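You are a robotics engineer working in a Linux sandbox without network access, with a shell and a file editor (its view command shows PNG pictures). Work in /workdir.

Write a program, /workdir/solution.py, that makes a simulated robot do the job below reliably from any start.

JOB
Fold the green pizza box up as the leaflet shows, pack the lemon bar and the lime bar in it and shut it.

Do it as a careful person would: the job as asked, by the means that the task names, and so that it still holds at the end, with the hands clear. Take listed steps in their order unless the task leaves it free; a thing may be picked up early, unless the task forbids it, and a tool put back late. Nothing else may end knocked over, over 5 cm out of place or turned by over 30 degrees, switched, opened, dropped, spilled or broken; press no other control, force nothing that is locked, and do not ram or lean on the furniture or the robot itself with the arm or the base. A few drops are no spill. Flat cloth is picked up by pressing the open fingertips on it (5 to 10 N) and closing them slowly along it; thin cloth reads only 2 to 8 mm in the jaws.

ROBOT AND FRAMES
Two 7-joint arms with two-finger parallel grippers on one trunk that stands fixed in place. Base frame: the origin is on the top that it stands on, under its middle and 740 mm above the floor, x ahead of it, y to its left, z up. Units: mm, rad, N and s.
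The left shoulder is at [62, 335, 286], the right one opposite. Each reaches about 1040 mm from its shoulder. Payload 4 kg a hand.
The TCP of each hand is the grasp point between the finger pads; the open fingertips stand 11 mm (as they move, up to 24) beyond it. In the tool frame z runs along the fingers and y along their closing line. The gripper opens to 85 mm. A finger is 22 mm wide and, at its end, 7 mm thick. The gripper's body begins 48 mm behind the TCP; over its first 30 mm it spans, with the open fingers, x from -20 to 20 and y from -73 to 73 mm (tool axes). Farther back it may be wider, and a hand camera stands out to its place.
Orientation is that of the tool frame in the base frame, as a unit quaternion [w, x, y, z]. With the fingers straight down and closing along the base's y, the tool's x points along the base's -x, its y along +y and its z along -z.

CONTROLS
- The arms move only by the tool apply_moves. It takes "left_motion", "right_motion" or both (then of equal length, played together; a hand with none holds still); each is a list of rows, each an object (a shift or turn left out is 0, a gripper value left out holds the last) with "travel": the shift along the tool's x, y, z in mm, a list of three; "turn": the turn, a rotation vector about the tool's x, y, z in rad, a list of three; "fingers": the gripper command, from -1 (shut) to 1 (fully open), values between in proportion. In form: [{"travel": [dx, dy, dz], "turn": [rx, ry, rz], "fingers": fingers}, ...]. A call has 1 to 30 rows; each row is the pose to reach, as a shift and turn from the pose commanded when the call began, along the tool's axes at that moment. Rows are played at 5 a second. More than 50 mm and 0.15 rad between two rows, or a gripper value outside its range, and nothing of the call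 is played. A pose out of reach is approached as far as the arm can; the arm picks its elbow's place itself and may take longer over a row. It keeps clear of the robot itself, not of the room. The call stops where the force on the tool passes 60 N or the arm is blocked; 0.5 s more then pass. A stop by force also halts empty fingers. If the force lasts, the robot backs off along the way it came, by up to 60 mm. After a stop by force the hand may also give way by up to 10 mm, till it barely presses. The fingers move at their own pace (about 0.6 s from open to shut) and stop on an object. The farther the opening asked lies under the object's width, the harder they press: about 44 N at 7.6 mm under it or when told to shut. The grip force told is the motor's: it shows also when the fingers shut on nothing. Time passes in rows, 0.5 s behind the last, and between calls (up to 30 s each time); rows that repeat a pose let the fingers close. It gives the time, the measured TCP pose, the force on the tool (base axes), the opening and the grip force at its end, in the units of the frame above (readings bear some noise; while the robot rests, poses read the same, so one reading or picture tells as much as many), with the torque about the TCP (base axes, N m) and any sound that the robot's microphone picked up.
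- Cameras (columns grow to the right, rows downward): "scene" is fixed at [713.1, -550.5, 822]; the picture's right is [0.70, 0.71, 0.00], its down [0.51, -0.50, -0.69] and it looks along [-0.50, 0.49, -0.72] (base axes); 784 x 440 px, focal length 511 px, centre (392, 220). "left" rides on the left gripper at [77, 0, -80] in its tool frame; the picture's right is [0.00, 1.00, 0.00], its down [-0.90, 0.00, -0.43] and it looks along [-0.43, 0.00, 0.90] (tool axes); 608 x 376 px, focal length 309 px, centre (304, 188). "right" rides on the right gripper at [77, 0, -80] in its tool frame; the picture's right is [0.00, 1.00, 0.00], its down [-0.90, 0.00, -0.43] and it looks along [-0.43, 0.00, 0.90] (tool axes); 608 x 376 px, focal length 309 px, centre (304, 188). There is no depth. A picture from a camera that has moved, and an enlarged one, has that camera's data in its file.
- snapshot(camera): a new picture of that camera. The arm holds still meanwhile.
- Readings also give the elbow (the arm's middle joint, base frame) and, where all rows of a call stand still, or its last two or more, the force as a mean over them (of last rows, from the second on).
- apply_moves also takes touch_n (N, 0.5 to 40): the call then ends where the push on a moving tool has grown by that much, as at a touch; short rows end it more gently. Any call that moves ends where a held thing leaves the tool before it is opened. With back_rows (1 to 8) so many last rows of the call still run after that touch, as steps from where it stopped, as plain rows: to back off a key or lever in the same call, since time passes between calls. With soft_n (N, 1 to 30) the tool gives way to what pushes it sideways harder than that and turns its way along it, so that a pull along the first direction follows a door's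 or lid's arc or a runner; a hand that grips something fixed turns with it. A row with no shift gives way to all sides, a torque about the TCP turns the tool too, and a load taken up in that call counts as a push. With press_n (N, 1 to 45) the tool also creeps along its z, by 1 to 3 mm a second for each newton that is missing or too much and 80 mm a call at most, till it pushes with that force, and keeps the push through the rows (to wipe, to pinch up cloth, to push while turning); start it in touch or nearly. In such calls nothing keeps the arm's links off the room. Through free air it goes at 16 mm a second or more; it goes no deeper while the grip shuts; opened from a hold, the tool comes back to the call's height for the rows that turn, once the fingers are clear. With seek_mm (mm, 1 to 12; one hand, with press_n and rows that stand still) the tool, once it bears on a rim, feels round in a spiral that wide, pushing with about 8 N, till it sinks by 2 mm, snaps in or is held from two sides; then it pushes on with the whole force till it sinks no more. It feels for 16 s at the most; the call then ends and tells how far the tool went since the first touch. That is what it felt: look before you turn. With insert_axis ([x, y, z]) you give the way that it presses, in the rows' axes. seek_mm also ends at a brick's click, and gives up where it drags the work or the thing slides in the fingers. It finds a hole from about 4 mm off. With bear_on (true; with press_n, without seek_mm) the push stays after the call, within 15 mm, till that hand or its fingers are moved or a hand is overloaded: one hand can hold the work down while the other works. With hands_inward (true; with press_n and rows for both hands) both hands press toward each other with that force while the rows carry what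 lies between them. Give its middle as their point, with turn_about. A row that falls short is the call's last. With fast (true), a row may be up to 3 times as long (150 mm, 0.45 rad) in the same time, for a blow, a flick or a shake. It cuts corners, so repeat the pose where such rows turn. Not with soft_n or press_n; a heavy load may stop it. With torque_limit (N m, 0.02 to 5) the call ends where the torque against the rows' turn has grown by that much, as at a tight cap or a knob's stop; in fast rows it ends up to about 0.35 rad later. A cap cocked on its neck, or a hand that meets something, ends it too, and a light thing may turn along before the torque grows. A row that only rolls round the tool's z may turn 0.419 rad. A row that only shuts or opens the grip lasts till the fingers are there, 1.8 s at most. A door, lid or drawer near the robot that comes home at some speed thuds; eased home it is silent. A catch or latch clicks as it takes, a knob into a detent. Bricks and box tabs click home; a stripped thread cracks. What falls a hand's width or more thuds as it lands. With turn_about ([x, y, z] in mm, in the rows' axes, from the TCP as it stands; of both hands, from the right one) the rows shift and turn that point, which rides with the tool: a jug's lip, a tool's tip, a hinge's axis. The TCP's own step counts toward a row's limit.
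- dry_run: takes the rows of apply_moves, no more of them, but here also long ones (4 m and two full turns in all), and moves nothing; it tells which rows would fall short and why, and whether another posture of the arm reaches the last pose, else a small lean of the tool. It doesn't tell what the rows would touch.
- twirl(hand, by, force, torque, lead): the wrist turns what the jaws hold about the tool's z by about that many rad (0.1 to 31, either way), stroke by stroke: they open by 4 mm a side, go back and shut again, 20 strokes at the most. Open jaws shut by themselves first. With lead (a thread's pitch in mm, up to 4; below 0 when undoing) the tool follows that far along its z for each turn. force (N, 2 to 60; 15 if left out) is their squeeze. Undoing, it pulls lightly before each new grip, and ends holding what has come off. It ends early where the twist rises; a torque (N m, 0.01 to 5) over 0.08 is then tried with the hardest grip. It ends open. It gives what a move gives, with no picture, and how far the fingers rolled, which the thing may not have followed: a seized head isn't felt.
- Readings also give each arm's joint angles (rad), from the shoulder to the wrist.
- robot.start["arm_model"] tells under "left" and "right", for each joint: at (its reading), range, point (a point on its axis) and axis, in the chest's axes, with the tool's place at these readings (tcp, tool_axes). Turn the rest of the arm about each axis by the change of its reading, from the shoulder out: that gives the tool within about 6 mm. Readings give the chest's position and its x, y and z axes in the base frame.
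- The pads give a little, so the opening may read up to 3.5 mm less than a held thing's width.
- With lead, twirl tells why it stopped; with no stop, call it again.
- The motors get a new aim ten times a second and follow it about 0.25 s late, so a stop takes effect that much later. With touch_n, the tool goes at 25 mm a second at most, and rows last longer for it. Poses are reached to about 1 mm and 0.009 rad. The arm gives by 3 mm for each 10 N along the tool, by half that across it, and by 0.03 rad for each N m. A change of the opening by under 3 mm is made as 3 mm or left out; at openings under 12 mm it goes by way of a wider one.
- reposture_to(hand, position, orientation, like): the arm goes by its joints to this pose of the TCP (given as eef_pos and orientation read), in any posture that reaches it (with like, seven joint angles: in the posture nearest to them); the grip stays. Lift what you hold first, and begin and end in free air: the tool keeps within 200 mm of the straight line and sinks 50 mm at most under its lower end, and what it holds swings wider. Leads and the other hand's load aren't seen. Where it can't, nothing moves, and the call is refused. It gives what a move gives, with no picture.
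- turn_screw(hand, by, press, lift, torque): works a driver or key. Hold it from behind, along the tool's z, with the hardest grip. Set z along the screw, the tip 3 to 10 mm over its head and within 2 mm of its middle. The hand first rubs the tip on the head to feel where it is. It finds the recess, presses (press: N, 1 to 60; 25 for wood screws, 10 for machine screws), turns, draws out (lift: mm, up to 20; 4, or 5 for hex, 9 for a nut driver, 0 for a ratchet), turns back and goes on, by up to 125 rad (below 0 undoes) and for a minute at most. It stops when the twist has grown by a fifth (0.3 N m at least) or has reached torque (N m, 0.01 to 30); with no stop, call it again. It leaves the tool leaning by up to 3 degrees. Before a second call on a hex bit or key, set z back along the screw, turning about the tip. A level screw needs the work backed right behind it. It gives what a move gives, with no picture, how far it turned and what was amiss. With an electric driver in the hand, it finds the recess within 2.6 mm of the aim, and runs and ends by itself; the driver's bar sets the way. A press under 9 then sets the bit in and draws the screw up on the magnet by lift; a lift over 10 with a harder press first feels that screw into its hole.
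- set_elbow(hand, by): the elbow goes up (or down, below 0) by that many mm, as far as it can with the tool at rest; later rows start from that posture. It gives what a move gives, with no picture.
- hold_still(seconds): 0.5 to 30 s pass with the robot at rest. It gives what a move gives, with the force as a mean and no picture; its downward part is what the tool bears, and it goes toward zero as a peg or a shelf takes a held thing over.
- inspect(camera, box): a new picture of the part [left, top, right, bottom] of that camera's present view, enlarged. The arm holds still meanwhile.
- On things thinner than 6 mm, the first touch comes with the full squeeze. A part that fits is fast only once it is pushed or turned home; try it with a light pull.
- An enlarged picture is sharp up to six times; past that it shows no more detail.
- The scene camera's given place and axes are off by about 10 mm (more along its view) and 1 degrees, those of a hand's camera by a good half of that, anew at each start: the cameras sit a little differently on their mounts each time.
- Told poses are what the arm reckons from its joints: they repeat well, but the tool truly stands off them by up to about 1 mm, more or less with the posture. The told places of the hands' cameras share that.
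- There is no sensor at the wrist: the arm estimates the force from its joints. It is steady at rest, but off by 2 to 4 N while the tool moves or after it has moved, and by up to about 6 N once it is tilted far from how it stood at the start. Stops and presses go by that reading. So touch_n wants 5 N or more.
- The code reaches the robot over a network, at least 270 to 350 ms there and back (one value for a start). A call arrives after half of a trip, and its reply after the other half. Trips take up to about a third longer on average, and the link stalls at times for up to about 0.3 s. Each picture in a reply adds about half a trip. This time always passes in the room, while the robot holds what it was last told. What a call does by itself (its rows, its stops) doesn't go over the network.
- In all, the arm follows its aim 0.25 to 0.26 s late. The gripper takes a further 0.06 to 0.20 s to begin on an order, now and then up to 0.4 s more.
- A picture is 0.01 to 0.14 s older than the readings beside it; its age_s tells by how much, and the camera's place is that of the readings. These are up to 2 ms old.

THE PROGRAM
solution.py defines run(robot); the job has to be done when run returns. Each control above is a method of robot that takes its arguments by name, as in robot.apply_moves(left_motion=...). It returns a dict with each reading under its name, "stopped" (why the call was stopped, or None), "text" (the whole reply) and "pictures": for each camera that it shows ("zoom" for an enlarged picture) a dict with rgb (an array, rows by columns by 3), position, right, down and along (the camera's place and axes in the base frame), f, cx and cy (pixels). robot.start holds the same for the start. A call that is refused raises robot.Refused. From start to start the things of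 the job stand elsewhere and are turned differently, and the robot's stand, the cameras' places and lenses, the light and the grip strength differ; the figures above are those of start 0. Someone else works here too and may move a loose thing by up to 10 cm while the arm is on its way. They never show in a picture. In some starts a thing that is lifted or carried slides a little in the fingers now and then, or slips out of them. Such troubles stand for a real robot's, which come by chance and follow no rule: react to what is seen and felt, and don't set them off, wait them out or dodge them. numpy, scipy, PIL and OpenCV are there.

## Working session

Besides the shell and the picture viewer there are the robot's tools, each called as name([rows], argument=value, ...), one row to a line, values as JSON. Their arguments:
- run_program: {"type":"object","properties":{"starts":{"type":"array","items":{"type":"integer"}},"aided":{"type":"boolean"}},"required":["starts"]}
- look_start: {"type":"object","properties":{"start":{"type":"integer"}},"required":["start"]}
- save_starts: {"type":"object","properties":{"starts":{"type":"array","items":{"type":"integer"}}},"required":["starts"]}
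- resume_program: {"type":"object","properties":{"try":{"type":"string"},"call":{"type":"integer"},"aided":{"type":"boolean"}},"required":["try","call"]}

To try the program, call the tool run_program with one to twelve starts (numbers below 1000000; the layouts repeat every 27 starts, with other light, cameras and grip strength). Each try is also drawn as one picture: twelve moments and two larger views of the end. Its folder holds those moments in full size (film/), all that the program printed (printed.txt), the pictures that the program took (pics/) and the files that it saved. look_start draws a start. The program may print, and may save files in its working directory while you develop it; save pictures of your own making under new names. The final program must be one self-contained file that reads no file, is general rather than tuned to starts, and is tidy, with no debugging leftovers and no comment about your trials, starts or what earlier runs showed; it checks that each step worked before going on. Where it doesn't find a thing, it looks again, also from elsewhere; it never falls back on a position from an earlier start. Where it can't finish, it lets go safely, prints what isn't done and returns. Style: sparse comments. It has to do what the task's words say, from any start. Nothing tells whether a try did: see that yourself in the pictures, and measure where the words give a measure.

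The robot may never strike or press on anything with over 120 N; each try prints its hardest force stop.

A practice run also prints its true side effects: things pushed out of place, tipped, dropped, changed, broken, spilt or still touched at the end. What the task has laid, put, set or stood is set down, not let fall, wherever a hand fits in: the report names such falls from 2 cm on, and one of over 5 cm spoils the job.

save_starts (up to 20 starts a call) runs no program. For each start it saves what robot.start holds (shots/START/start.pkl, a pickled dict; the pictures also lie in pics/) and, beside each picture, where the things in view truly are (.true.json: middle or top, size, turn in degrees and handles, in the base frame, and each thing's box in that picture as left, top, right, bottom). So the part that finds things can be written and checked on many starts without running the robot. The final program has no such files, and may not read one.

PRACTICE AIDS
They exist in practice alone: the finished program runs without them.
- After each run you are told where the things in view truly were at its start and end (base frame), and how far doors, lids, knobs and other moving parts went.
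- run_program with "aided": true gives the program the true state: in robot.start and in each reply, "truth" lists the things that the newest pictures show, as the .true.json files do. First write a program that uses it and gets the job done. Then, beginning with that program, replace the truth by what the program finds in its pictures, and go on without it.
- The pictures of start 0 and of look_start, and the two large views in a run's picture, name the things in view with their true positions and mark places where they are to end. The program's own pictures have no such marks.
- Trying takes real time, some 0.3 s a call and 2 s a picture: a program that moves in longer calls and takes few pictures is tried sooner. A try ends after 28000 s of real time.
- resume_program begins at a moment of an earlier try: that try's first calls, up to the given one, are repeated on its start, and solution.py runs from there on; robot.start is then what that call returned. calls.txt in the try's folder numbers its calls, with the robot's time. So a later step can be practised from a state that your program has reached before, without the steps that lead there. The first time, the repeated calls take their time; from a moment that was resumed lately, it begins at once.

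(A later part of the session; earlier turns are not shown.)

```bash
cd /workdir && ls && wc -l src/*.py && cat mk.sh && ls runs | tail -5
```

```text
__pycache__
avg.npy
cal.pkl
cn.py
dbg.py
dbg2.py
dbg3.py
dj.py
dl.py
dv.py
e1.py
e10.py
e11.py
e12.py
e13.py
e14.py
e15.py
e16.py
e17.py
e18.py
e19.py
e2.py
e20.py
e21.py
e22.py
e23.py
e24.py
e25.py
e26.py
e27.py
e28.py
e29.py
e3.py
e30.py
e31.py
e32.py
e33.py
e34.py
e35.py
e36.py
e37.py
e38.py
e39.py
e4.py
e40.py
e41.py
e42.py
e43.py
e44.py
e45.py
e5.py
e6.py
e7.py
e8.py
e9.py
ed.py
exp.py
exp2.py
fail18.pkl
fail50.pkl
lc.sh
lg.sh
lib0.py
lx.sh
mem.py
mk.sh
mkexp.py
mont.py
mv.py
o1.txt
o2.txt
old_d_jobs.py.txt
pics
pr.py
pv.py
pv2.py
rb.py
rect.py
rl.sh
roll.py
rooms.pkl
rooms8.pkl
rooms_raw.pkl
rs.py
runs
shots
sm.py
solution.py
src
src_bak1
src_bak2
src_bak3
src_bak4
st.sh
start0
stats.py
stub.py
sv.py
t1.py
t10.py
t11.py
t12.py
t13.py
t14.py
t15.py
t16.py
t17.py
t18.py
t19.py
t2.py
t20.py
t21.py
t22.py
t23.py
t3.py
t30.py
t31.py
t32.py
t33.py
t34.py
t35.py
t36.py
t37.py
t38.py
t39.py
t4.py
t40.py
t41.py
t42.py
t43.py
t44.py
t5.py
t6.py
t7.py
t8.py
t9.py
t_aid.py
t_probe.py
t_res.py
t_survey.py
tr.sh
tv.py
v
x1.py
x2.py
x3.py
x4.py
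x5.py
x6.py
x7.py
x_base.py
   311 src/a_geom.py
   406 src/b_vision.py
   127 src/c_arms.py
   416 src/d_jobs.py
   183 src/e_plan.py
   252 src/f_pilot.py
   432 src/g_job.py
  2127 total
#!/bin/bash
cat src/[a-z]_*.py "$@" > solution.py; python3 -m py_compile solution.py && wc -l solution.py
094_start125
094_start131
094_start138
094_start140
095_start0
```

```bash
cd /workdir && cat src/c_arms.py
```

```text
# ---------------------------------------------------------------- moving the arms

def evened(rows):
    n = max(map(len, rows.values()))
    return {h: r + r[-1:] * (n - len(r)) for h, r in rows.items()}


class Arms:
    def __init__(self, robot):
        self.robot, self.last = robot, robot.start
        self.aim = {h: self.pose(h) for h in HANDS}
        self.heard = ""

    def pose(self, hand):
        w, x, y, z = self.last[hand + "_orientation"]
        return Pose(np.array(self.last[hand + "_eef_pos"], float), Rotation.from_quat([x, y, z, w]).as_matrix(), min(85, self.width(hand)))

    def width(self, hand):
        return self.last[hand + "_gripper_width"]

    def force(self, hand):
        return np.array(self.last[hand + "_contact_force"], float)

    def settle(self, hands):
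        for h in hands:
            self.aim[h] = self.pose(h).opened(self.aim[h].w)

    def take(self, reply):
        self.last = reply
        self.heard += " ".join(line for line in reply["text"].split("\n") if line.startswith("heard"))

    def motion(self, rows):
        def told(start, poses):
            turned = np.zeros(3)
            for q in poses:
                short = np.radians(turn_of(start.R.T @ q.R))
                turned = min(short, short - 2 * np.pi * short / max(norm(short), 1e-9), key=lambda v: norm(v - turned))
                yield {"travel": ((q.p - start.p) @ start.R).tolist(), "turn": turned.tolist(),
                       "fingers": float(np.clip(q.w / 42.5 - 1, -1, 1))}
        return {h + "_motion": list(told(self.aim[h], r[:30])) for h, r in rows.items()}

    def reaches(self, rows):
        return "short by" not in self.robot.dry_run(**self.motion(evened(rows)))["text"]

    def play(self, rows, carrying=False, **options):
        """Plays rows of poses; gives why it stopped early, or None."""
        rows = evened(rows)
        left = max(map(len, rows.values()))
        for _ in range(left // 30 + 12):
            self.take(self.robot.apply_moves(**self.motion(rows), **options))
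            why = self.last["stopped"]
            row = re.search(r"row (\d+)", why or "")
            done = int(row.group(1)) if row else min(30, left)
            for h, r in rows.items():
                self.aim[h] = r[done - 1]
            if "out of reach" in self.last["text"]:
                self.settle(rows)
                raise Trouble("a pose was out of reach")
            lead = dict.fromkeys(rows, [])
            if why:
                self.settle(HANDS)
                if "held thing" not in why or carrying:
                    return why
                lead = evened({h: between([self.aim[h], r[done - 1]], 30) for h, r in rows.items()})
            rows = {h: lead[h] + r[done:] for h, r in rows.items()}
            left = max(map(len, rows.values()))
            if not left:
                return None
        return "stopped too often"

    def must(self, ways, step=30, carrying=False):
        """Straight lines through each hand's poses, at step mm a row."""
        why = self.play({h: between([self.aim[h], *way], step) for h, way in ways.items()}, carrying)
        if why:
            raise Trouble(why)

    def rise(self, hands, height):
        if hands:
            self.must({h: [self.aim[h].raised(max(height - self.aim[h].p[2], 20))] for h in hands}, 35)
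            self.settle(hands)

    def grip(self, hand, w):
        self.play({hand: [self.aim[hand].opened(w)] * 3})

    def squeeze(self, hand, width):
        """Closes on something soft just enough to lift it, since a deeper stroke dents it; tells whether it is held."""
        for depth, enough in (4.5, 1.1), (5.5, 0.7):
            self.grip(hand, width + 3)
            self.grip(hand, width - depth)
            if self.holds(hand, enough):
                return True
        return False

    def holds(self, hand, force=0.45):
        readings = []
        for _ in range(3):
            self.wait(0.5)
            readings.append(self.last[hand + "_gripper_force"])
        return np.mean(readings) > force

    def bear_on(self, hand, force):
        down = (-UP @ self.aim[hand].R).tolist()
        self.play({hand: [self.aim[hand]] * 5}, press_n=force, bear_on=True, insert_axis=down)
        self.settle([hand])

    def wait(self, seconds):
        self.take(self.robot.hold_still(seconds=seconds))

    def reposture(self, hand, pose):
        x, y, z, w = Rotation.from_matrix(pose.R).as_quat().tolist()
        self.take(self.robot.reposture_to(hand=hand, position=pose.p.tolist(), orientation=[w, x, y, z],
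                                          like=joints_for(hand, pose).tolist()))
        self.aim[hand] = pose.opened(self.aim[hand].w)
        if self.last["stopped"]:
            self.settle(HANDS)
            raise Trouble(self.last["stopped"])

    def twisted(self, hand):
        stray = wrap(np.degrees(self.last[hand + "_joint angles"] - joints_for(hand, self.aim[hand])))
        return abs(stray[2]) > 62 or abs(stray[4]) > 100

    def mend_elbow(self, hand, slack):
        if norm(arm_shape(hand, *self.aim[hand][:2])[0] - self.last[hand + "_elbow"]) > slack:
            self.take(self.robot.set_elbow(hand=hand, by=300))
            self.settle([hand])
```

```bash
cd /workdir && cat src/g_job.py
```

```text
# ---------------------------------------------------------------- the job

BARS = ("lemon", "lime")
SURVEYS = ([((140, 180, 500), 180), ((400, 150, 520), -90), ((330, 200, 460), 0), ((250, 430, 480), 90)],
           [((200, 600, 500), 90), ((370, 400, 500), 0), ((370, 130, 520), 0), ((230, 150, 560), -90)])
FAR_OFF = np.full((1, 3), 1e4)
HALF_TURNS = np.array([[0, 0, 0], [0, 0, 180.0]])


def overhead(point, heading):
    """Poses with the left camera over the point and the right one opposite."""
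    return {h: lens_at(np.multiply(point, [1, SIDE[h], 1]), heading * SIDE[h]) for h in HANDS}


def low_points(shapes, ways, spots):
    """Where the box and the hands come down to a bar's height."""
    points = [box_points(shape, 20) for shape in shapes]
    for way in ways:
        centres, radii = balls_of(between(way.poses, 20))
        low = centres[..., 2] - radii < BAR[2] + 8
        points += [centres[low] + np.outer((low * radii)[low], [*toward(a, 1), 0]) for a in range(0, 360, 90)]
    points = np.vstack(points)
    return place_all(points[points[:, 2] < 45] * [1, 1, 0], np.array(spots)).reshape(-1, 3)


class Job:
    """left: the steps still to do; bars: the spots of those not yet packed; unchecked: the step whose outcome is to be looked at."""

    def __init__(self, robot):
        self.arms, self.mounts, self.order = Arms(robot), Mounts(), stages()
        self.left, self.tries = frozenset(itertools.chain(*self.order)), collections.Counter()
        self.spot, self.angles, self.bars, self.packed, self.sought = None, {}, {}, [], set()
        self.pilot, self.unchecked, self.roles, self.cut_off = None, None, {}, []

    def work(self):
        self.survey()
        for _ in range(100):
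            try:
                if self.unchecked:
                    self.review()
                if not self.left:
                    return
                self.advance()
            except (Trouble, self.arms.robot.Refused) as trouble:
                self.recover(trouble)

    def recover(self, trouble):
        self.tries["mishaps"] += 1
        if self.tries["mishaps"] > 25 or isinstance(trouble, DeadEnd):
            raise trouble
        self.shun(1)
        self.unchecked = self.unchecked or Step()

    def shun(self, cost):
        for hand, way in self.roles.items():
            self.room.shunned[hand, id(way.at)] += cost * (1 + self.room.shunned[hand, id(way.at)])

    def review(self):
        step = self.unchecked
        self.let_go()
        self.look(step)
        if step.done(self.angles):
            self.left -= {step}
        else:
            self.shun(0.4)
            if self.tries[step] == 2:
                self.plan.ruled_out.append((step, self.spot))
            if step.falls_back(self.angles):
                self.left |= {earlier for before, stage in zip(self.order, self.order[1:]) if step in stage for earlier in before}
        for slot, name in itertools.product([s for s in self.left if isinstance(s, Pack)], list(self.bars)):
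            if name in self.bars and slot.holds(self.spot, self.bars[name]) and self.angles.get("back", 0) > 25:
                self.packed.append(unplace(place(bar_points(8), self.bars.pop(name)), self.spot))
                self.left -= {slot}
        self.unchecked, self.roles = None, {}

    def advance(self):
        """Does the best next thing; margins are cut only where nothing else is left."""
        for self.room.leeway in LEEWAYS:
            for _, step, station, roles in self.plan.choices(self.left, self.spot, self.bars.values(), bool(self.walls())):
                try:
                    if station is None:
                        return self.pack(step) if isinstance(step, Pack) else self.do(step, roles)
                    drag = self.find_drag(station)
                    if drag:
                        return self.drag(*drag)
                except NoRoom:
                    self.plan.ruled_out.append((step, self.spot if station is None else station))
                    raise
        raise DeadEnd("the hands can't get at the box for " + self.plan.pending(self.left)[0].name)

    # ---- looking

    def shoot(self, hands=HANDS):
        balls = robot_balls(self.arms.last, {h: self.arms.pose(h) for h in HANDS})
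        return [View(self.arms.robot.snapshot(camera=h)["pictures"][h], h, self.mounts.errors[HANDS.index(h)], balls) for h in hands]

    def survey(self):
        views = self.tour()
        self.map_room(views)
        far = self.room.table[1, 0] - 80
        if far > 400:
            # What stands on the far part of the table is only seen as slim as it is from right above.
            with contextlib.suppress(Trouble):
                self.pilot.bring(overhead((min(far, 530), 200, 475), -90))
                self.map_room(views + self.shoot())
        self.plan = Plan(self.room, self.spot, self.order)
        self.plan.reckon(self.bars.values())

    def tour(self):
        """Takes pictures from above till the flat box and both bars are found."""
        arms, views, tops = self.arms, [], {}
        for h, q in arms.aim.items():
            ups = [q.opened(0).raised(d) for d in range(0, max(1, int(410 - q.p[2])), 10)]
            tops[h] = [ups[0]] + [u for u in ups if arm_shape(h, u.p, u.R @ yaw(180))[3] > 20][-1:]
        with contextlib.suppress(Trouble):
            arms.must(tops, 45)
        for stops in SURVEYS * 2:
            for poses in itertools.starmap(overhead, stops):
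                with contextlib.suppress(Trouble):
                    if views:
                        arms.must({h: sweep(h, arms.aim[h], poses[h]) for h in HANDS}, 45)
                    else:
                        for h in sorted(HANDS, key=lambda h: SIDE[h] * arms.aim[h].p[1]):
                            arms.reposture(h, poses[h])
                views = views[-10:] + self.shoot()
            if self.make_out(views):
                return views
        raise DeadEnd("the flat box and both bars were not found")

    def make_out(self, views):
        spot = find_blank(views)
        if spot is None:
            return False
        fit = fit_box(views, self.mounts, spot, {}, reaches=(12, 12, 8, 5, 3, 2))
        self.spot = np.r_[fit.spot[:2], wrap(fit.spot[2] - 90) + 90]
        self.bars = {name: find_bar(views, name, (self.spot, {})) for name in BARS}
        if fit.share < 0.5 or any(bar is None for bar in self.bars.values()):
            return False
        self.mounts.learn(fit)
        return True

    def map_room(self, views):
        self.room = Room(views, self.spot, list(self.bars.values()))
        self.pilot = Pilot(self.arms, self.room)
        self.note_things()

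    def note_things(self, without=None, shapes=()):
        box = np.vstack([box_points(shape, 8) for shape in shapes or [self.angles]] + self.packed)
        bars = [place(bar_points(8), spot) for name, spot in self.bars.items() if name != without]
        self.pilot.things = cKDTree(np.vstack([place(box, self.spot), *bars]))

    def stand_back(self, sight, elsewhere):
        goals = {}
        for hand in sorted(HANDS, key=lambda h: -SIDE[h] * sight[:, 1].mean()):
            goals[hand] = self.pilot.perch(hand, sight, list(goals.values()), elsewhere)
        self.pilot.bring(goals)

    def look(self, step=Step()):
        """Finds the box and the bars again, from other places too if need be; after a step also the hinges that it bent."""
        guesses = [{**self.angles, **outcome} for outcome in (step.result, *step.relapses) if outcome] + [self.angles]
        self.note_things(shapes=guesses)
        for attempt in range(step.seen_from_afar, 5):
            if attempt:
                self.stand_back(place(box_points(guesses[0], 50), self.spot), attempt > 1)
            views = self.shoot()
            fit = study(views, self.mounts, self.spot, guesses, step.watch)
            if attempt and fit.share < 0.5:
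                fit = study(views, self.mounts, search_box(views, self.spot, guesses[0]), guesses, step.watch if attempt < 3 else HINGES)
            if fit.share > 0.5 and fit.doubt < 4 and all(fit.blur[name] < 4 for name in step.watch):
                break
        if fit.share < 0.35 or fit.doubt > 6:
            raise Trouble("the box can't be made out")
        if fit.share > 0.6:
            self.mounts.learn(fit)
        self.spot, self.angles = fit.spot, fit.angles
        self.note_things()
        self.find_bars(views)

    def find_bars(self, views):
        box = self.spot, self.angles
        for attempt in range(5):
            for name, old in self.bars.items():
                spot = find_bar(views, name, box, old if attempt < 3 else None)
                if spot is None:
                    if max(in_sight(v, place(bar_points(), old), *box).mean() for v in views) > 0.9:
                        self.sought.add(name)
                elif name in self.sought or norm(spot[:2] - old[:2]) > 22:
                    self.bars[name] = np.r_[spot[:2], old[2] + wrap(spot[2] - old[2], 180)]
                    self.sought.discard(name)
            if not self.sought:
                self.plan.reckon(self.bars.values())
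                return self.note_things()
            self.stand_back(place(bar_points(40) * [2, 4, 1], self.bars[min(self.sought)]), attempt > 0)
            views = self.shoot()
        raise DeadEnd(f"the {min(self.sought)} bar is not to be found lying flat")

    def confirm_box(self):
        fit = fit_box(self.shoot(), self.mounts, self.spot, self.angles, reaches=(10, 6, 3))
        if self.tries[self.unchecked] < 3 and (fit.share < 0.3 or fit.doubt < 4 and moved(fit.spot, self.spot) > 9):
            raise Trouble("the box has been moved")

    # ---- folding and shifting

    def approach(self, roles, spot, busy):
        """Hovers for the ways, which are given at spot; tells whether everything still lies as it did."""
        self.roles, before = roles, [self.spot, *self.bars.values()]
        goals = {h: way.poses[0].placed(spot) for h, way in roles.items()}
        for hand in [h for h in HANDS if h not in roles]:
            goals[hand] = self.pilot.perch(hand, place(box_points(self.angles, 60), self.spot), [*goals.values(), *busy])
        self.pilot.bring(goals)
        self.look()
        if max(map(moved, before, [self.spot, *self.bars.values()])) > 10:
            return False
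        if any(norm(self.arms.aim[h].p - q.p) > 10 for h, q in goals.items()):
            self.pilot.bring(goals)
        return True

    def do(self, step, roles):
        if self.tries[step] > 4:
            raise DeadEnd(step.name + " does not work")
        if self.make_room(low_points(step.shapes, roles.values(), [self.spot])):
            return
        if self.approach(roles, self.spot, [q.placed(self.spot) for way in roles.values() for q in way.poses]):
            if not self.arms.reaches({h: [q.placed(self.spot) for q in way.poses] for h, way in roles.items()}):
                raise Trouble("a pose would be out of reach")
            self.unchecked = step
            self.tries[step] += 1
            hands = [Hand(self.arms, h, way, self.spot, self.confirm_box) for h, way in roles.items()]
            step.perform(self.angles, self.tries[step] - 1, *hands)

    def walls(self):
        if self.angles.get("lid", 0) > 20:
            return []
        front = ["front"] if self.angles.get("front", 0) > 80 else []
        return front + [side for side in SIDES if abs(self.angles.get(side, 0) - 90) < 9 and not self.packed]

    def find_drag(self, station):
        """Hand, way and the box's spots on a clear course to the station, or None."""
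        options, box = [], cKDTree(box_points(self.angles, 8))
        for (cost, spots), wall, hand in itertools.product(drag_courses(self.room, self.angles, self.spot, station), self.walls(), HANDS):
            for way in pinches(wall):
                centres, radii = balls_of(way.poses)
                rolls = arm_shape(hand, place_all(way.at.p, spots), yaw(spots[:, 2]) @ way.at.R)[2]
                if np.ptp(rolls) < 180 and (box.query(centres[:, 6:])[0] - radii[6:]).min() > 2:
                    options.append((cost + way_cost(self.room, hand, way, spots).max(), hand, way, spots))
        cost, *drag = min(options, key=first, default=[np.inf])
        return drag if cost < np.inf else None

    def drag(self, hand, way, spots):
        grip = way.at.opened(1).raised(1)
        if self.make_room(low_points([self.angles], [way], spots), low_points([self.angles], [], [self.spot])):
            return
        if self.approach({hand: way}, self.spot, [grip.placed(spot) for spot in [*spots[::3], spots[-1]]]):
            self.unchecked = Step()
            Hand(self.arms, hand, way, self.spot, self.confirm_box).pinch()
            spots = spots + np.linspace(self.spot - spots[0], 0, len(spots))
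            try:
                self.arms.must({hand: [grip.placed(spot) for spot in spots]}, 20)
            finally:
                self.spot = spots[norm(place_all(grip.p, spots) - self.arms.pose(hand).p).argmin()]

    # ---- the bars

    def make_room(self, points, present=FAR_OFF):
        """Puts a bar aside that the points come close to, and closer than the present ones are; tells whether there was one."""
        for name, spot in self.bars.items():
            if bar_gap(points, spot).min() < np.clip(bar_gap(present, spot).min() - 3, 1, 14):
                if not self.park(name, points):
                    raise NoRoom(f"the {name} bar is in the way")
                return True
        return False

    def outlook(self):
        """What the steps to come will sweep, and where the box will lie for each bar that is packed."""
        left, spot, shape, swept, packing = self.left, self.spot, self.angles, [FAR_OFF], []
        while any(isinstance(step, Pack) for step in left):
            choices = self.plan.choices(left, spot, self.bars.values(), left != self.left or bool(self.walls()))
            if not choices:
                break
            _, step, station, roles = choices[0]
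            if station is not None:
                swept.append(low_points([shape], [], np.linspace(spot, station, 6)))
                spot = station
            swept.append(low_points(step.shapes, roles.values(), [spot]))
            packing += [(step, spot)] if isinstance(step, Pack) else []
            left, shape = left - {step}, step.shapes[-1]
        return np.vstack(swept), packing

    def grip_costs(self, spots, floor=0.0):
        """For each hand and each way to hold a bar: the cost for each of the spots, as it is and turned by half a turn."""
        spots, costs = (spots[:, None] + HALF_TURNS).reshape(-1, 3), {}
        for i, way in enumerate(BAR_GRIPS):
            way = way._replace(poses=[q.raised(floor) for q in way.poses])
            crowding = grip_strain(self.pilot.things, way.poses[1], spots)
            for hand in HANDS:
                costs[hand, i] = (way_cost(self.room, hand, way, spots) + crowding).reshape(-1, 2)
        return costs

    def pick_costs(self, name):
        self.note_things(without=name)
        return {key: cost[0] for key, cost in self.grip_costs(self.bars[name][None], bar_floor(self.bars[name], self.spot)).items()}

    def slot_costs(self, step, box):
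        return {(hand, i): np.array([way_cost(self.room, hand, way, box[None])[0] for way in ways])
                for hand in HANDS for i, ways in enumerate(step.ways)}

    def park(self, name, points, for_packing=False):
        """Sets a bar down clear of the points, if it can be where it may stay till it is packed; tells whether it found a place."""
        swept, packing = self.outlook()
        picks = self.pick_costs(name)
        spots = np.mgrid[-60:500:20, -600:780:20, 0:180:30].reshape(3, -1).T.astype(float)
        spots = spots[self.room.support(spots) > 45]
        outline = place_all(bar_points(25) * [1, 1, 0], spots)
        gap = np.minimum(*(tree.query(outline, distance_upper_bound=60)[0] for tree in (cKDTree(points), self.pilot.things)))
        gap = np.minimum.reduce([gap - 24, self.room.gap(outline) - 16, self.room.support(outline) - 16]).min(1)
        spots, outline, gap = spots[gap > 0], outline[gap > 0], gap[gap > 0]
        puts = self.grip_costs(spots)
        cost = np.interp(cKDTree(swept).query(outline, distance_upper_bound=60)[0].min(1), [20, 45], [4, 0])
        cost += strain(gap, 20) + strain(self.room.gap(spots * [1, 1, 0]), 170) + norm(spots[:, :2] - self.bars[name][:2]) / 130
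        cost += sum(5.0 * (norm(spots[:, :2] - place) < 160) for place in self.cut_off)
        for step, box in packing[:1] if for_packing else packing:
            onward = np.min([puts[key].min(1) + slot.min() for key, slot in self.slot_costs(step, box).items()], 0)
            cost += onward if for_packing else np.minimum(onward, 8) / len(packing)
        totals = {key: cost + picks[key].min() + puts[key].min(1) for key in puts}
        key = min(totals, key=lambda key: totals[key].min(initial=np.inf))
        if totals[key].min(initial=np.inf) < np.inf:
            k = totals[key].argmin()
            self.carry(name, *key, picks[key].argmin(), lambda: spots[k] + HALF_TURNS[puts[key][k].argmin()], 0)
            return True

    def pack(self, step):
        puts, options = self.slot_costs(step, self.spot), []
        for name, spot in self.bars.items():
            order = norm(step.spot(self.spot)[:2] - spot[:2]) / 400
            options += [(pick.min() + puts[key].min() + order, name, key, pick.argmin()) for key, pick in self.pick_costs(name).items()]
        cost, name, key, k = min(options, key=first)
        self.tries[step] += 1
        if self.tries[step] > 9:
            raise DeadEnd(step.name + " does not work")
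        if cost > 12 and any(self.park(name, low_points(step.shapes, [], [self.spot]), True) for name in list(self.bars)):
            return
        if cost == np.inf:
            raise NoRoom("no hand can take a bar to the box")
        self.carry(name, *key, k, lambda: step.spot(self.spot) + HALF_TURNS[puts[key].argmin()], CARD)

    def carry(self, name, hand, i, k, goal, floor):
        """Carries a bar low over the table and sets it down; goal gives the spot."""
        arms, way = self.arms, BAR_GRIPS[i]
        source = lambda: self.bars[name] + HALF_TURNS[k]
        self.note_things()
        self.sought.add(name)
        if not self.approach({hand: way}, source(), [q.placed(spot) for spot in (source(), goal()) for q in way.poses]):
            return
        grip, put = way.at.raised(bar_floor(source(), self.spot)), way.at.raised(floor).placed(goal())
        load, above = (np.r_[bar_points(18), bar_points(18) * [1, 1, 0]] - way.at.p) @ way.at.R, put.raised(64 if floor else 18)
        legs = self.route(name, hand, load, grip.raised(18).placed(source()), above)
        self.unchecked = Step()
        self.sought.add(name)
        arms.must({hand: [grip.raised(36).placed(source())]}, 30)
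        seen = find_bar(self.shoot([hand]), name, (self.spot, self.angles), source())
        if seen is None and self.tries[name] < 2 or seen is not None and moved(seen, source()) > 12:
            self.tries[name] += 1
            return
        pick = grip.placed(source())
        arms.play({hand: between([arms.aim[hand], pick], 6)}, touch_n=6)
        if arms.aim[hand].p[2] > pick.p[2] + 4 or not arms.squeeze(hand, BAR[1]):
            raise Trouble(f"the {name} bar was missed")
        width = arms.aim[hand].w
        self.note_things(without=name)
        self.pilot.load, self.held = {hand: load}, (name, hand, pick.opened(width))
        arms.must({hand: [arms.aim[hand].raised(18)]}, 10, carrying=True)
        if not self.pilot.follow(legs, {hand: above.opened(width)}):
            self.pilot.fly({hand: above.opened(width)}, HANDS)
        self.set_down(put.opened(width))

    def route(self, name, hand, load, start, goal):
        """The legs for carrying a bar, found before it is touched."""
        self.note_things(without=name)
        self.pilot.load = {hand: load}
        try:
            return Flight(self.pilot, {**self.arms.aim, hand: start.opened(BAR[1])}, {hand: goal.opened(BAR[1])}, HANDS).search()
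        except NoWay:
            self.cut_off.append(goal.p[:2])
            raise
        finally:
            self.pilot.load = {}

    def set_down(self, pose):
        arms, (name, hand, _) = self.arms, self.held
        arms.must({hand: [pose.raised(16)]}, 15, carrying=True)
        arms.play({hand: between([arms.aim[hand], pose], 4)}, carrying=True, touch_n=6)
        self.release()

    def release(self):
        name, hand, _ = self.held
        p, R, _ = self.arms.pose(hand)
        self.bars[name], self.pilot.load = np.r_[p[:2], angle_of(R[1, 1], -R[0, 1])], {}
        self.arms.grip(hand, 54)

    def let_go(self):
        """Sets down what is held, and lifts the hands off the work."""
        arms = self.arms
        if self.pilot and self.pilot.load:
            _, hand, pick = self.held
            with contextlib.suppress(Trouble):
                if arms.holds(hand):
                    self.pilot.bring({hand: pick.raised(18)}, free=[OTHER[hand]])
                    self.set_down(pick)
            if self.pilot.load:
                self.release()
        for h in HANDS:
            if 0 < arms.aim[h].w < 30 or 30 < arms.aim[h].w < 54:
                arms.grip(h, 30 if arms.aim[h].w < 30 else 54)
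        for hands in HANDS, HANDS[:1], HANDS[1:]:
            with contextlib.suppress(Trouble):
                arms.rise([h for h in hands if arms.aim[h].p[2] < HOVER - 20], HOVER)


def run(robot):
    job = Job(robot)
    try:
        job.work()
    except (Trouble, robot.Refused) as trouble:
        print("Stopped:", trouble)
    with contextlib.suppress(Trouble, robot.Refused):
        job.let_go()
    if job.left:
        print("Not done:", ", ".join(dict.fromkeys(step.name for stage in job.order for step in stage if step in job.left)))
    else:
        print("The box is folded, holds both bars and is shut.")
```

```bash
cd /workdir && cat src/d_jobs.py
```

```text
# ---------------------------------------------------------------- the steps of the job, in the box frame

HOVER = 144.0
SIDES, WINGS = ([(kind, sx) for sx in (-1, 1)] for kind in ("side", "wing"))
EARS = [("ear", sx, sy) for sx in (-1, 1) for sy in (-1, 1)]
SIDES_UP = {**dict.fromkeys(SIDES, 92), **dict.fromkeys(EARS, -35)}
EARS_IN = {**dict.fromkeys(SIDES, 89), **dict.fromkeys(EARS, 90)}
TRAY = {**EARS_IN, "front": 90, "rim": 81, "inner": 98}
LID_READY = {**TRAY, **dict.fromkeys(WINGS, 61), "flap": 100}
OPEN_BOX = {**LID_READY, "back": 40}
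SHUT_BOX = {**LID_READY, **dict.fromkeys(WINGS, 88), "back": 90, "lid": 90}
FRONT_FOOT = [(-45, -END_Y, 0), (45, -END_Y, 0)]
HINGES = {name: (-60 if name in EARS else 0, 125) for name in PANELS if name != "floor"}


class Way(NamedTuple):
    """A manner in which one hand can play its part: key poses from hovering on, what the step makes its rows from,
    the line along which it pushes or holds, and the points that have to lie on the table."""
    poses: list
    at: object
    cost: float
    line: float = 0.0
    footing: list = None


def over(pose):
    return pose.raised(max(HOVER - pose.p[2], 50))


def stances(leans):
    """Tool orientations that lean about one of their own axes only, so that the pads bear on a face or an edge."""
    for heading in range(0, 360, 45):
        yield tool(heading), 0.0
        for lean, way in itertools.product(leans, range(0, 360, 90)):
            yield tool(heading, toward(heading + way, lean)), (lean / 20) ** 2


def holders(places, angles, leans=(10, 18)):
    """Ways to press the card onto the table at one of the places (x, y, cost, line)."""
    walls = cKDTree(box_points(angles, 6))
    for (x, y, cost, line), (R, strain) in itertools.product(places, stances(leans)):
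        q = tip_at(x, y, CARD, R)
        centres, radii = balls_of([q])
        if (walls.query(centres[0, 4:])[0] - radii[4:]).min() > 3:
            yield Way([over(q), q], q, cost + 0.6 * strain, line, [(x, y, 0)])


class Step:
    """parts: the ways for each hand; shapes: the box as it passes; result: the angles that it should leave;
    relapses: those that it may leave instead; watch: the hinges to look at afterwards, with the ranges to search."""
    result, relapses, watch, seen_from_afar = {}, (), {}, False

    def done(self, angles):
        return True

    def falls_back(self, angles):
        """Whether the stage before has to be done again when this step has failed."""
        return False


class Fold(Step):
    """Lifts a panel by its edge and bends it well past upright, since the crease springs back."""

    def __init__(self, panel, hinge, length, before, bend, least, lines, holds):
        self.name, self.panel, self.hinge, self.length, self.bend, self.least = "folding up a " + (panel if panel == "flap" else panel[0]), panel, hinge, length, bend, least
        self.ears = [ear for ear in EARS if panel == ("side", ear[1])]
        self.shapes = [{**before, panel: a, **dict.fromkeys(self.ears, b)} for a, b in ((20, 0), (55, 0), (90, -40))]
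        self.result = {panel: least + 6, **dict.fromkeys(self.ears, -35)}
        self.watch = {panel: (0, 112), **dict.fromkeys(self.ears, (-60, 5))}
        places = [(*place([u, v, 0], hinge)[:2], abs(v) / 120, v) for u, v in holds]
        self.parts = [list(self.workers(lines)), list(holders(places, {**before, **dict.fromkeys(SIDES, 92)}))]

    def workers(self, lines):
        for v, heading, lean in itertools.product(lines, (0, 180), (0, -10, 10, -19, 19)):
            def at(u, z, v=v, heading=heading, lean=lean):
                R = tool(heading, (np.clip((z - 10 - u) / 3, 0, 10) * (z > 10), lean))
                return Pose([u, v, z + 6.5 * abs(sin(lean))] - R @ [-11 * cos(heading), 0, tip_reach(0)], R).placed(self.hinge)
            poses = [over(at(self.length + 5, 0)), at(self.length + 5, 0), at(self.length - 18, 3), at(*self.arc(80)), at(*self.arc(self.bend))]
            yield Way(poses, at, abs(v) / 150 + abs(lean / 12) ** 3, v, [place([self.length - 22, v, 0], self.hinge)])

    def arc(self, a):
        r = self.length - 9
        return r * cos(a) + 1.5 * sin(a), max(4, 1.5 + r * sin(a) - 1.5 * cos(a))

    def perform(self, angles, attempt, hand, holder):
        at, length, now = hand.at, self.length, angles.get(self.panel, 0)
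        holder.hold(38)
        if now < 45:
            table = hand.feel_table(lambda z: at(length - 18, z)) - 0.4 * attempt
            hand.go(15, at(length - 18, 8), at(length + 5, 8), at(length + 5, table))
            depth = hand.push(lambda d: at(length - d, table), 15 + 1.5 * attempt)
            r = length - depth
            hand.go(12, *[at(r * cos(a), r * sin(a) + table) for a in (10, 20, 30)], at(length + 5, 22), at(length + 5, table))
            stroke, bend = [at(r, table), at(r - 1, 6), at(r - 4, 12), at(r - 9, 19)], self.bend
        else:
            hand.go(30, at(length + 5, 27))
            stroke, bend = [], self.bend + (6 if now > 0.8 * self.least else 0)
        hand.go(8, *stroke, *[at(*self.arc(a)) for a in np.linspace(42, bend, 11)])
        hand.arms.wait(5)
        hand.go(20, *[at(*self.arc(a)) for a in np.arange(bend - 25, 60, -25)], at(length - 5, 0.8 * length))

    def done(self, angles):
        return angles.get(self.panel, 0) >= self.least


class Ear(Step):
    """Sweeps an ear inward with the closed fingers, then sets its side upright again."""

    def __init__(self, panel):
        self.name, self.panel, (_, self.sx, self.sy) = "turning an ear in", panel, panel
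        self.shapes, self.result, self.watch = [SIDES_UP, EARS_IN], {panel: 90, ("side", self.sx): 89}, {panel: (-60, 125)}
        places = [(-42 * self.sx, 0, 0, 0), (0, -45 * self.sy, 0, 0), (0, 200 if self.sy < 0 else -125, 0.2, 0)]
        self.parts = [list(self.workers()), list(holders(places, EARS_IN, (12,)))]

    def workers(self):
        mirror = np.array([self.sx, self.sy])
        for R, strain in stances((12,)):
            tip, root = (np.array([[x, y, z] for x in (-11, 11) for y in (-half, half)]) @ R[:2].T * mirror for half, z in ((6.5, 0), (14, -34)))
            overhang = [(tip @ toward(a, 1)).min() - (root @ toward(a, 1)).min() for a in (15, 30, 45, 60)]

            def touch(point, normal, z, R=R, tip=tip, root=root):
                pads = np.r_[tip, tip + 0.85 * root.mean(0)]
                return tip_at(*mirror * (point + normal * (CARD / 2 - (pads @ normal).min())), z, R)

            def at(a, touch=touch):
                return touch([81, 78] + toward(a + 90, np.interp(a, [-40, 0], [36, 46])), toward(a, 1), np.interp(a, [-10, 60], [15, 25]))

            def push(u, z, touch=touch):
                return touch([SIDE_X + u, 45], toward(0, 1), z)
            poses = [over(at(-62)), at(-62), at(45), at(156), push(18, 63)]
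            yield Way(poses, (at, push), strain + np.mean(np.maximum(overhang, 0)) / 3)

    def perform(self, angles, attempt, hand, holder):
        (at, push), now = hand.at, angles.get(self.panel, 0)
        holder.hold(32)
        start, bend = min(now - 27, 45), 155 + (7 if now > 70 else 0)
        hand.go(30, over(at(start)), at(start))
        hand.go(12, *[at(a) for a in np.linspace(start, bend, 14)])
        hand.arms.wait(3)
        hand.go(18, *[at(a) for a in (135, 115, 95, 75, 55)])
        hand.go(25, at(55).raised(45), push(18, 63), push(18, 33))
        hand.go(10, push(-1, 33), push(-1, 33), push(-1, 33), push(18, 33))

    def done(self, angles):
        return angles.get(self.panel, 0) >= 84


class LiftFront(Step):
    """Takes the whole front flap off the table by friction on its side edge."""
    name, result, watch = "lifting the front wall", {"front": 20}, {"front": (0, 60)}
    shapes = [{**EARS_IN, "front": a} for a in (12, 50)]

    def __init__(self):
        ways = []
        for sx, heading, lean in itertools.product((-1, 1), (0, 180), (0, -8, 8, -14, 14)):
            def at(d, a, z=0.0, sx=sx, R=tool(heading, (0, lean)), edge=-11 * cos(heading)):
                return tip_at(71.6 + d, -END_Y - 92 * cos(a), z + 92 * sin(a), R, edge).mirrored(sx)
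            ways.append(Way([over(at(8, 0)), at(8, 0), at(-18, 0), at(-6, 50)], at, (lean / 16) ** 2, 0, [(50 * sx, -170, 0)]))
        self.parts = [ways, list(holders([(0, -10, 0, 0), (0, 30, 0.3, 0)], EARS_IN))]

    def perform(self, angles, attempt, hand, holder):
        at = hand.at
        holder.hold(38)
        table = hand.feel_table(lambda z: at(-18, 0, z)) - 0.4 * attempt
        depth = 5 + 1.5 * attempt
        hand.go(12, at(-18, 0, 7), at(5, 0, 7), at(5, 0, table))
        hand.go(6, at(1 - depth, 0, table))
        hand.go(11, *[at(-depth, a) for a in (10, 20, 35, 50)])
        hand.arms.wait(1.5)
        hand.go(20, at(8, 50))

    def done(self, angles):
        return angles.get("front", 0) >= 13


class Roll(Step):
    """Stands the front wall up, wipes its rim over and draws the inner wall down against the ears."""
    name, watch = "rolling the front wall over", {"front": (0, 0)}
    relapses = [dict(zip(("front", "rim", "inner"), curl)) for curl in ((51, 46, 60), (41, 46, 60), (30, 46, 60), (52, 35, 10), (50, 2, 2))]
    result, shapes = {"front": 90, "rim": 75, "inner": 104}, [{**EARS_IN, "front": a} for a in (20, 55)]
    TILT = 5
    ERECT = [(108 * cos(a), 80 * sin(a)) for a in (18, 35, 45, 55, 65, 75, 85)] + [(1.5, 80)]
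    WIPE = [(-1.5 * cos(a) - 28 * sin(a), 52.5 + 28 * cos(a) - 1.5 * sin(a)) for a in range(15, 76, 15)] + [(-56, 64)]
    BEND = (-32, 55.5), (-22, 49), (-15, 44), (-9, 39), (-4, 34)
    REBEND = (-12, 52), (-20, 45), (-22, 40), (-15, 38), (-9, 36), (-4, 33)
    SEAT = (-3, 28), (-3, 17), (6, 21), (6, 25), (6, 25), (6, 25), (6, 13)

    def __init__(self):
        ways = []
        for x, heading, lean in itertools.product((-20, 20), (270, 90), (0, -8, 8)):
            def push(u, z, x=x, R=tool(heading, (lean, 0)), edge=11 * sin(heading)):
                return tip_at(x, -END_Y - u, z, R, edge)

            def pull(u, z, x=x, heading=heading, lean=lean):
                return tip_at(x, -END_Y - u, z - 22 * sin(self.TILT), tool(heading, (lean, self.TILT)), -11 * sin(heading))
            poses = [over(push(115, 0)), push(115, 15), push(0, 80), pull(-38, 45), pull(3, 28)]
            ways.append(Way(poses, (push, pull), (lean / 10) ** 2, 0, FRONT_FOOT))
        self.parts = [ways, list(holders([(x, y, 0, 0) for x in (-30, 30) for y in (58, 170)], EARS_IN))]

    def perform(self, angles, attempt, hand, holder):
        push, pull = hand.at
        holder.hold(35)
        if angles.get("inner", 0) > 40:
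            # Sprung back: the finger presses just behind the rim and takes the wall along by friction.
            arc = [(90, angles["front"]), (51, angles["front"]), (51.5, 62), (53, 74), (54, 84), (55, 92)]
            above, *course = [push(r * cos(a + 12), 1.5 + r * sin(a + 12)) for r, a in arc]
            hand.go(30, over(above), above)
            hand.go(4, *course, push(-26, 55.5), *[pull(u, z) for u, z in self.REBEND])
        else:
            hand.go(30, push(115, 15))
            hand.go(10, *[push(u, z) for u, z in self.ERECT])
            hand.go(6, *[push(u, z) for u, z in self.WIPE])
            hand.go(4, *[pull(u, z) for u, z in self.BEND])
        hand.go(4, *[pull(u, z) for u, z in self.SEAT])
        hand.arms.wait(3)
        hand.go(10, pull(-20, 20), pull(-38, 48))

    def done(self, angles):
        return angles["front"] > 80

    def falls_back(self, angles):
        return angles["front"] < 12


class Lock(Step):
    """Presses on the rim till both tabs have clicked into their slots."""
    name, result, shapes = "locking the front wall", {name: TRAY[name] for name in Roll.result}, [TRAY]
    relapses = Roll.relapses[:3]

    def __init__(self):
        presses = [(lambda x, z, R=R: tip_at(x, 5 - END_Y, z, R), strain) for R, strain in stances((10,)) if abs(R[1, 2]) < 0.01]
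        self.parts = [[Way([over(at(0, 50)), at(-40, 50), at(40, 50)], at, strain, 0, FRONT_FOOT) for at, strain in presses]]
        self.clicks = self.rounds = 0

    def perform(self, angles, attempt, hand):
        for x in (0, -40, 40):
            hand.go(30, hand.at(x, 64))
            for z in range(52, 36, -3):
                self.clicks = hand.arms.heard.count("click")
                if self.clicks > 1 or hand.force()[2] > 30:
                    break
                hand.go(4, hand.at(x, z))
            hand.go(12, hand.at(x, 64))
            if self.clicks > 1:
                break
        self.rounds += 1

    def done(self, angles):
        return self.clicks > 1 or self.clicks > 0 and self.rounds > 1

    def falls_back(self, angles):
        return self.rounds > 0


@functools.cache
def pinches(wall):
    """Ways to hold a standing wall between the pads."""
    hinge = (0, 3.5 - END_Y, -90) if wall == "front" else (SIDE_X * wall[1], 0, 90 - 90 * wall[1])
    ways = []
    for v, heading, lean in itertools.product((-42, 0, 42), (90, 270), (0, -10, 10, -20, 20)):
        q = Pose(np.array([0, v, 43.0]), tool(heading, (0, lean)), 30).placed(hinge)
        ways.append(Way([over(q), q], q, abs(v) / 200 + (lean / 22) ** 2))
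    return ways


class RaiseBack(Step):
    """One hand tips the tray so that the other gets behind the lid's end and swings lid and back wall up."""
    name, result, watch = "raising the back wall", {"back": 40}, {"back": (0, 70)}
    seen_from_afar = True
    shapes = [{**LID_READY, "back": a} for a in (8, 30, 60, 90)]

    def __init__(self):
        ways = []
        for x, heading, lean in itertools.product((-20, 20), (90, 270), (0, -8, 8, -16, 16)):
            def at(u, z, x=x, R=tool(heading, (lean, 12)), edge=-11 * sin(heading)):
                return Pose(np.array([x, END_Y + u, z]) - R @ [edge, 0, tip_reach(0) - 14], R)
            ways.append(Way([over(at(225, 43)), at(225, 43), at(*self.arc(50)), at(*self.arc(95))], at, (lean / 20) ** 2))
        self.parts = [ways, pinches("front")]

    @staticmethod
    def arc(a):
        return 202 * cos(a) + 1.5 * sin(a), 1.5 + 202 * sin(a)

    def perform(self, angles, attempt, hand, holder):
        at, grip, foot = hand.at, holder.at.opened(2), np.array([0, -83, 0])
        tipped = lambda a: Pose(foot + turn([a, 0, 0]) @ (grip.p - foot), turn([a, 0, 0]) @ grip.R, 2)
        holder.pinch()
        hand.go(30, at(225, 43))
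        holder.go(5, *map(tipped, (3, 6, 9)))
        hand.go(6, at(198.5 - 1.5 * attempt, 43))
        holder.go(5, *map(tipped, (6, 3, 0)))
        hand.go(20, *[at(*self.arc(a)) for a in (18, 25, 35, 45, 55, 65, 75, 85, 95)])
        hand.arms.wait(5)
        hand.go(20, *[at(*self.arc(a)) for a in range(80, 29, -10)], at(215, 100))

    def done(self, angles):
        return angles.get("back", 0) > 25


def bar_grip(lean):
    """A way to hold a bar by its long sides, in its own frame."""
    q = tip_at(-11 * sin(lean), 0, 5 - 2 * abs(sin(lean)), tool(0, (lean, 0)), w=46).opened(66)
    return Way([over(q), q], q, (lean / 22) ** 2)


def grip_strain(things, pose, spots):
    centres, radii = balls_of([pose])
    gap = things.query(place_all(centres[0], spots), distance_upper_bound=80)[0] - radii
    return strain(gap[:, 4:].min(1), 10) + strain(gap[:, :4].min(1) + 6, 6)


BAR_GRIPS = [bar_grip(lean) for lean in (0, -10, 10, -20, 20, -32, 32, -45)]


class Pack(Step):
    """Sets a bar down in the tray; ways has each grip twice, half a turn apart."""
    name, shapes = "packing the bars", [OPEN_BOX]

    def __init__(self, y):
        self.slot, box = np.array([0, y, 0.0]), cKDTree(box_points(OPEN_BOX, 8))

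        def placed(way, turned):
            poses = [q.opened(54).raised(CARD).placed((0, y, turned)) for q in way.poses]
            return way._replace(poses=poses, cost=way.cost + grip_strain(box, poses[1], np.zeros((1, 3)))[0] / 2)
        self.ways = [[placed(way, turned) for turned in (0, 180)] for way in BAR_GRIPS]
        self.parts = [sum(self.ways, [])]

    def spot(self, box):
        return np.r_[place(self.slot, box)[:2], box[2]]

    def holds(self, box, bar):
        corners = unplace(place(bar_points(200), bar), box) - self.slot
        return (abs(corners[:, :2]) < [SIDE_X, BAR[1] / 2 + 16]).all()


def lid_point(back, lid, along, inward):
    """y and z of a point given along the lid from its hinge and inward from its plane."""
    return np.array([END_Y, CARD / 2]) + toward(back, WALL) + toward(back + lid, along) + toward(back + lid + 90, inward)


class LowerLid(Step):
    """Both hands squeeze the wings inward and carry the lid by them till they stick between the sides."""
    name, watch = "bringing the lid down", {"back": (30, 100), "lid": (0, 92)}
    result, seen_from_afar = {"back": 88, "lid": 60, **dict.fromkeys(WINGS, 88)}, True
    shapes = [{**LID_READY, "back": a, "lid": b} for a, b in ((40, 0), (70, 0), (90, 40))]
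    COURSE = ((50, 0, 0), (60, 0, 0), (70, 0, 0), (80, 5, 0), (88, 10, 0), (90, 20, 0), (90, 28, 5), (90, 36, 10), (90, 44, 12),
              (90, 52, 12), (90, 60, 12), (90, 68, 12), (90, 76, 12))

    def __init__(self):
        self.parts = [list(self.squeezers(sx)) for sx in (-1, 1)]

    def squeezers(self, sx):
        for heading, lean in itertools.product((0, 180), (0, -10, 10)):
            def at(x, back, lid, ahead=0, R=tool(heading, (12, lean)), edge=-11 * cos(heading)):
                y, z = lid_point(back, lid, 122, 24)
                return Pose(np.array([x, y - ahead, z]) - R @ [edge, 0, tip_reach(0)], R).mirrored(sx)
            poses = [at(110, 40, 0).raised(55), at(110, 40, 0), at(66, 40, 0), at(66, 70, 0), at(66, 90, 20), at(66, 90, 48, 12)]
            poses += [at(66, 90, 76, 12), at(95, 90, 76, 12)]
            yield Way(poses, at, (lean / 9) ** 2)

    def perform(self, angles, attempt, *hands):
        def both(step, *course):
            hands[0].together(hands[1], step, *([hand.at(*point) for point in course] for hand in hands))

        back, lid = angles["back"], angles.get("lid", 0)
        both(30, (110, back, lid))
        both(8, (66, back, lid))
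        both(11, *[(66, *point) for point in self.COURSE if point[0] + point[1] > back + lid + 4])
        hands[0].arms.wait(5)
        both(8, (95, *self.COURSE[-1]))

    def done(self, angles):
        return angles.get("back", 0) + angles.get("lid", 0) > 135


class PressLid(Step):
    """Presses the lid home with one finger."""
    name, watch, shapes = "shutting the lid", {"lid": (20, 95)}, [SHUT_BOX]
    result, seen_from_afar = {name: SHUT_BOX[name] for name in ("back", "lid", *WINGS)}, True

    def __init__(self):
        ways = []
        for R, strain in stances((12,)):
            def at(a, R=R):
                y, z = lid_point(90, a, 122, -CARD / 2)
                return tip_at(0, y, z + 8 * cos(a), R)
            ways.append(Way([at(40).raised(20), at(60), at(92)], at, strain))
        self.parts = [ways]

    def perform(self, angles, attempt, hand):
        hand.touch(18, 8, *map(hand.at, (50, 62, 70, 76, 82, 87, 90, 92)))
        hand.arms.wait(5)
        hand.go(6, hand.pose().raised(12))

    def done(self, angles):
        return angles.get("back", 0) + angles.get("lid", 0) > 174

    def falls_back(self, angles):
        return angles.get("back", 0) + angles.get("lid", 0) < 135


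SIDE_HOLDS = [(-121, -50), (-121, 0), (-121, 50), (-85, -62), (-85, 62)]


def stages():
    """The leaflet's order; the steps of one stage may come in any order."""
    return [
        [Fold(("side", sx), (SIDE_X * sx, 0, 90 - 90 * sx), WALL, {}, 165, 86, (-50, 0, 50), SIDE_HOLDS) for sx in (-1, 1)],
        [Ear(ear) for ear in EARS],
        [LiftFront()], [Roll()], [Lock()],
        [Fold(("wing", sx), (LID_X * sx, 215, 90 - 90 * sx), FLAP, TRAY, 110, 52, sx * np.array([-20, 8, 35]), [(-112, v) for v in (-45, 0, 45)]) for sx in (-1, 1)],
        [Fold("flap", (0, FLAP_Y, 90), FLAP, {**LID_READY, "flap": 0}, 175, 96, (-35, 0, 35), [(-110, v) for v in (-35, 0, 35)])],
        [RaiseBack()], [Pack(44)], [Pack(-19)], [LowerLid()], [PressLid()],
    ]
```

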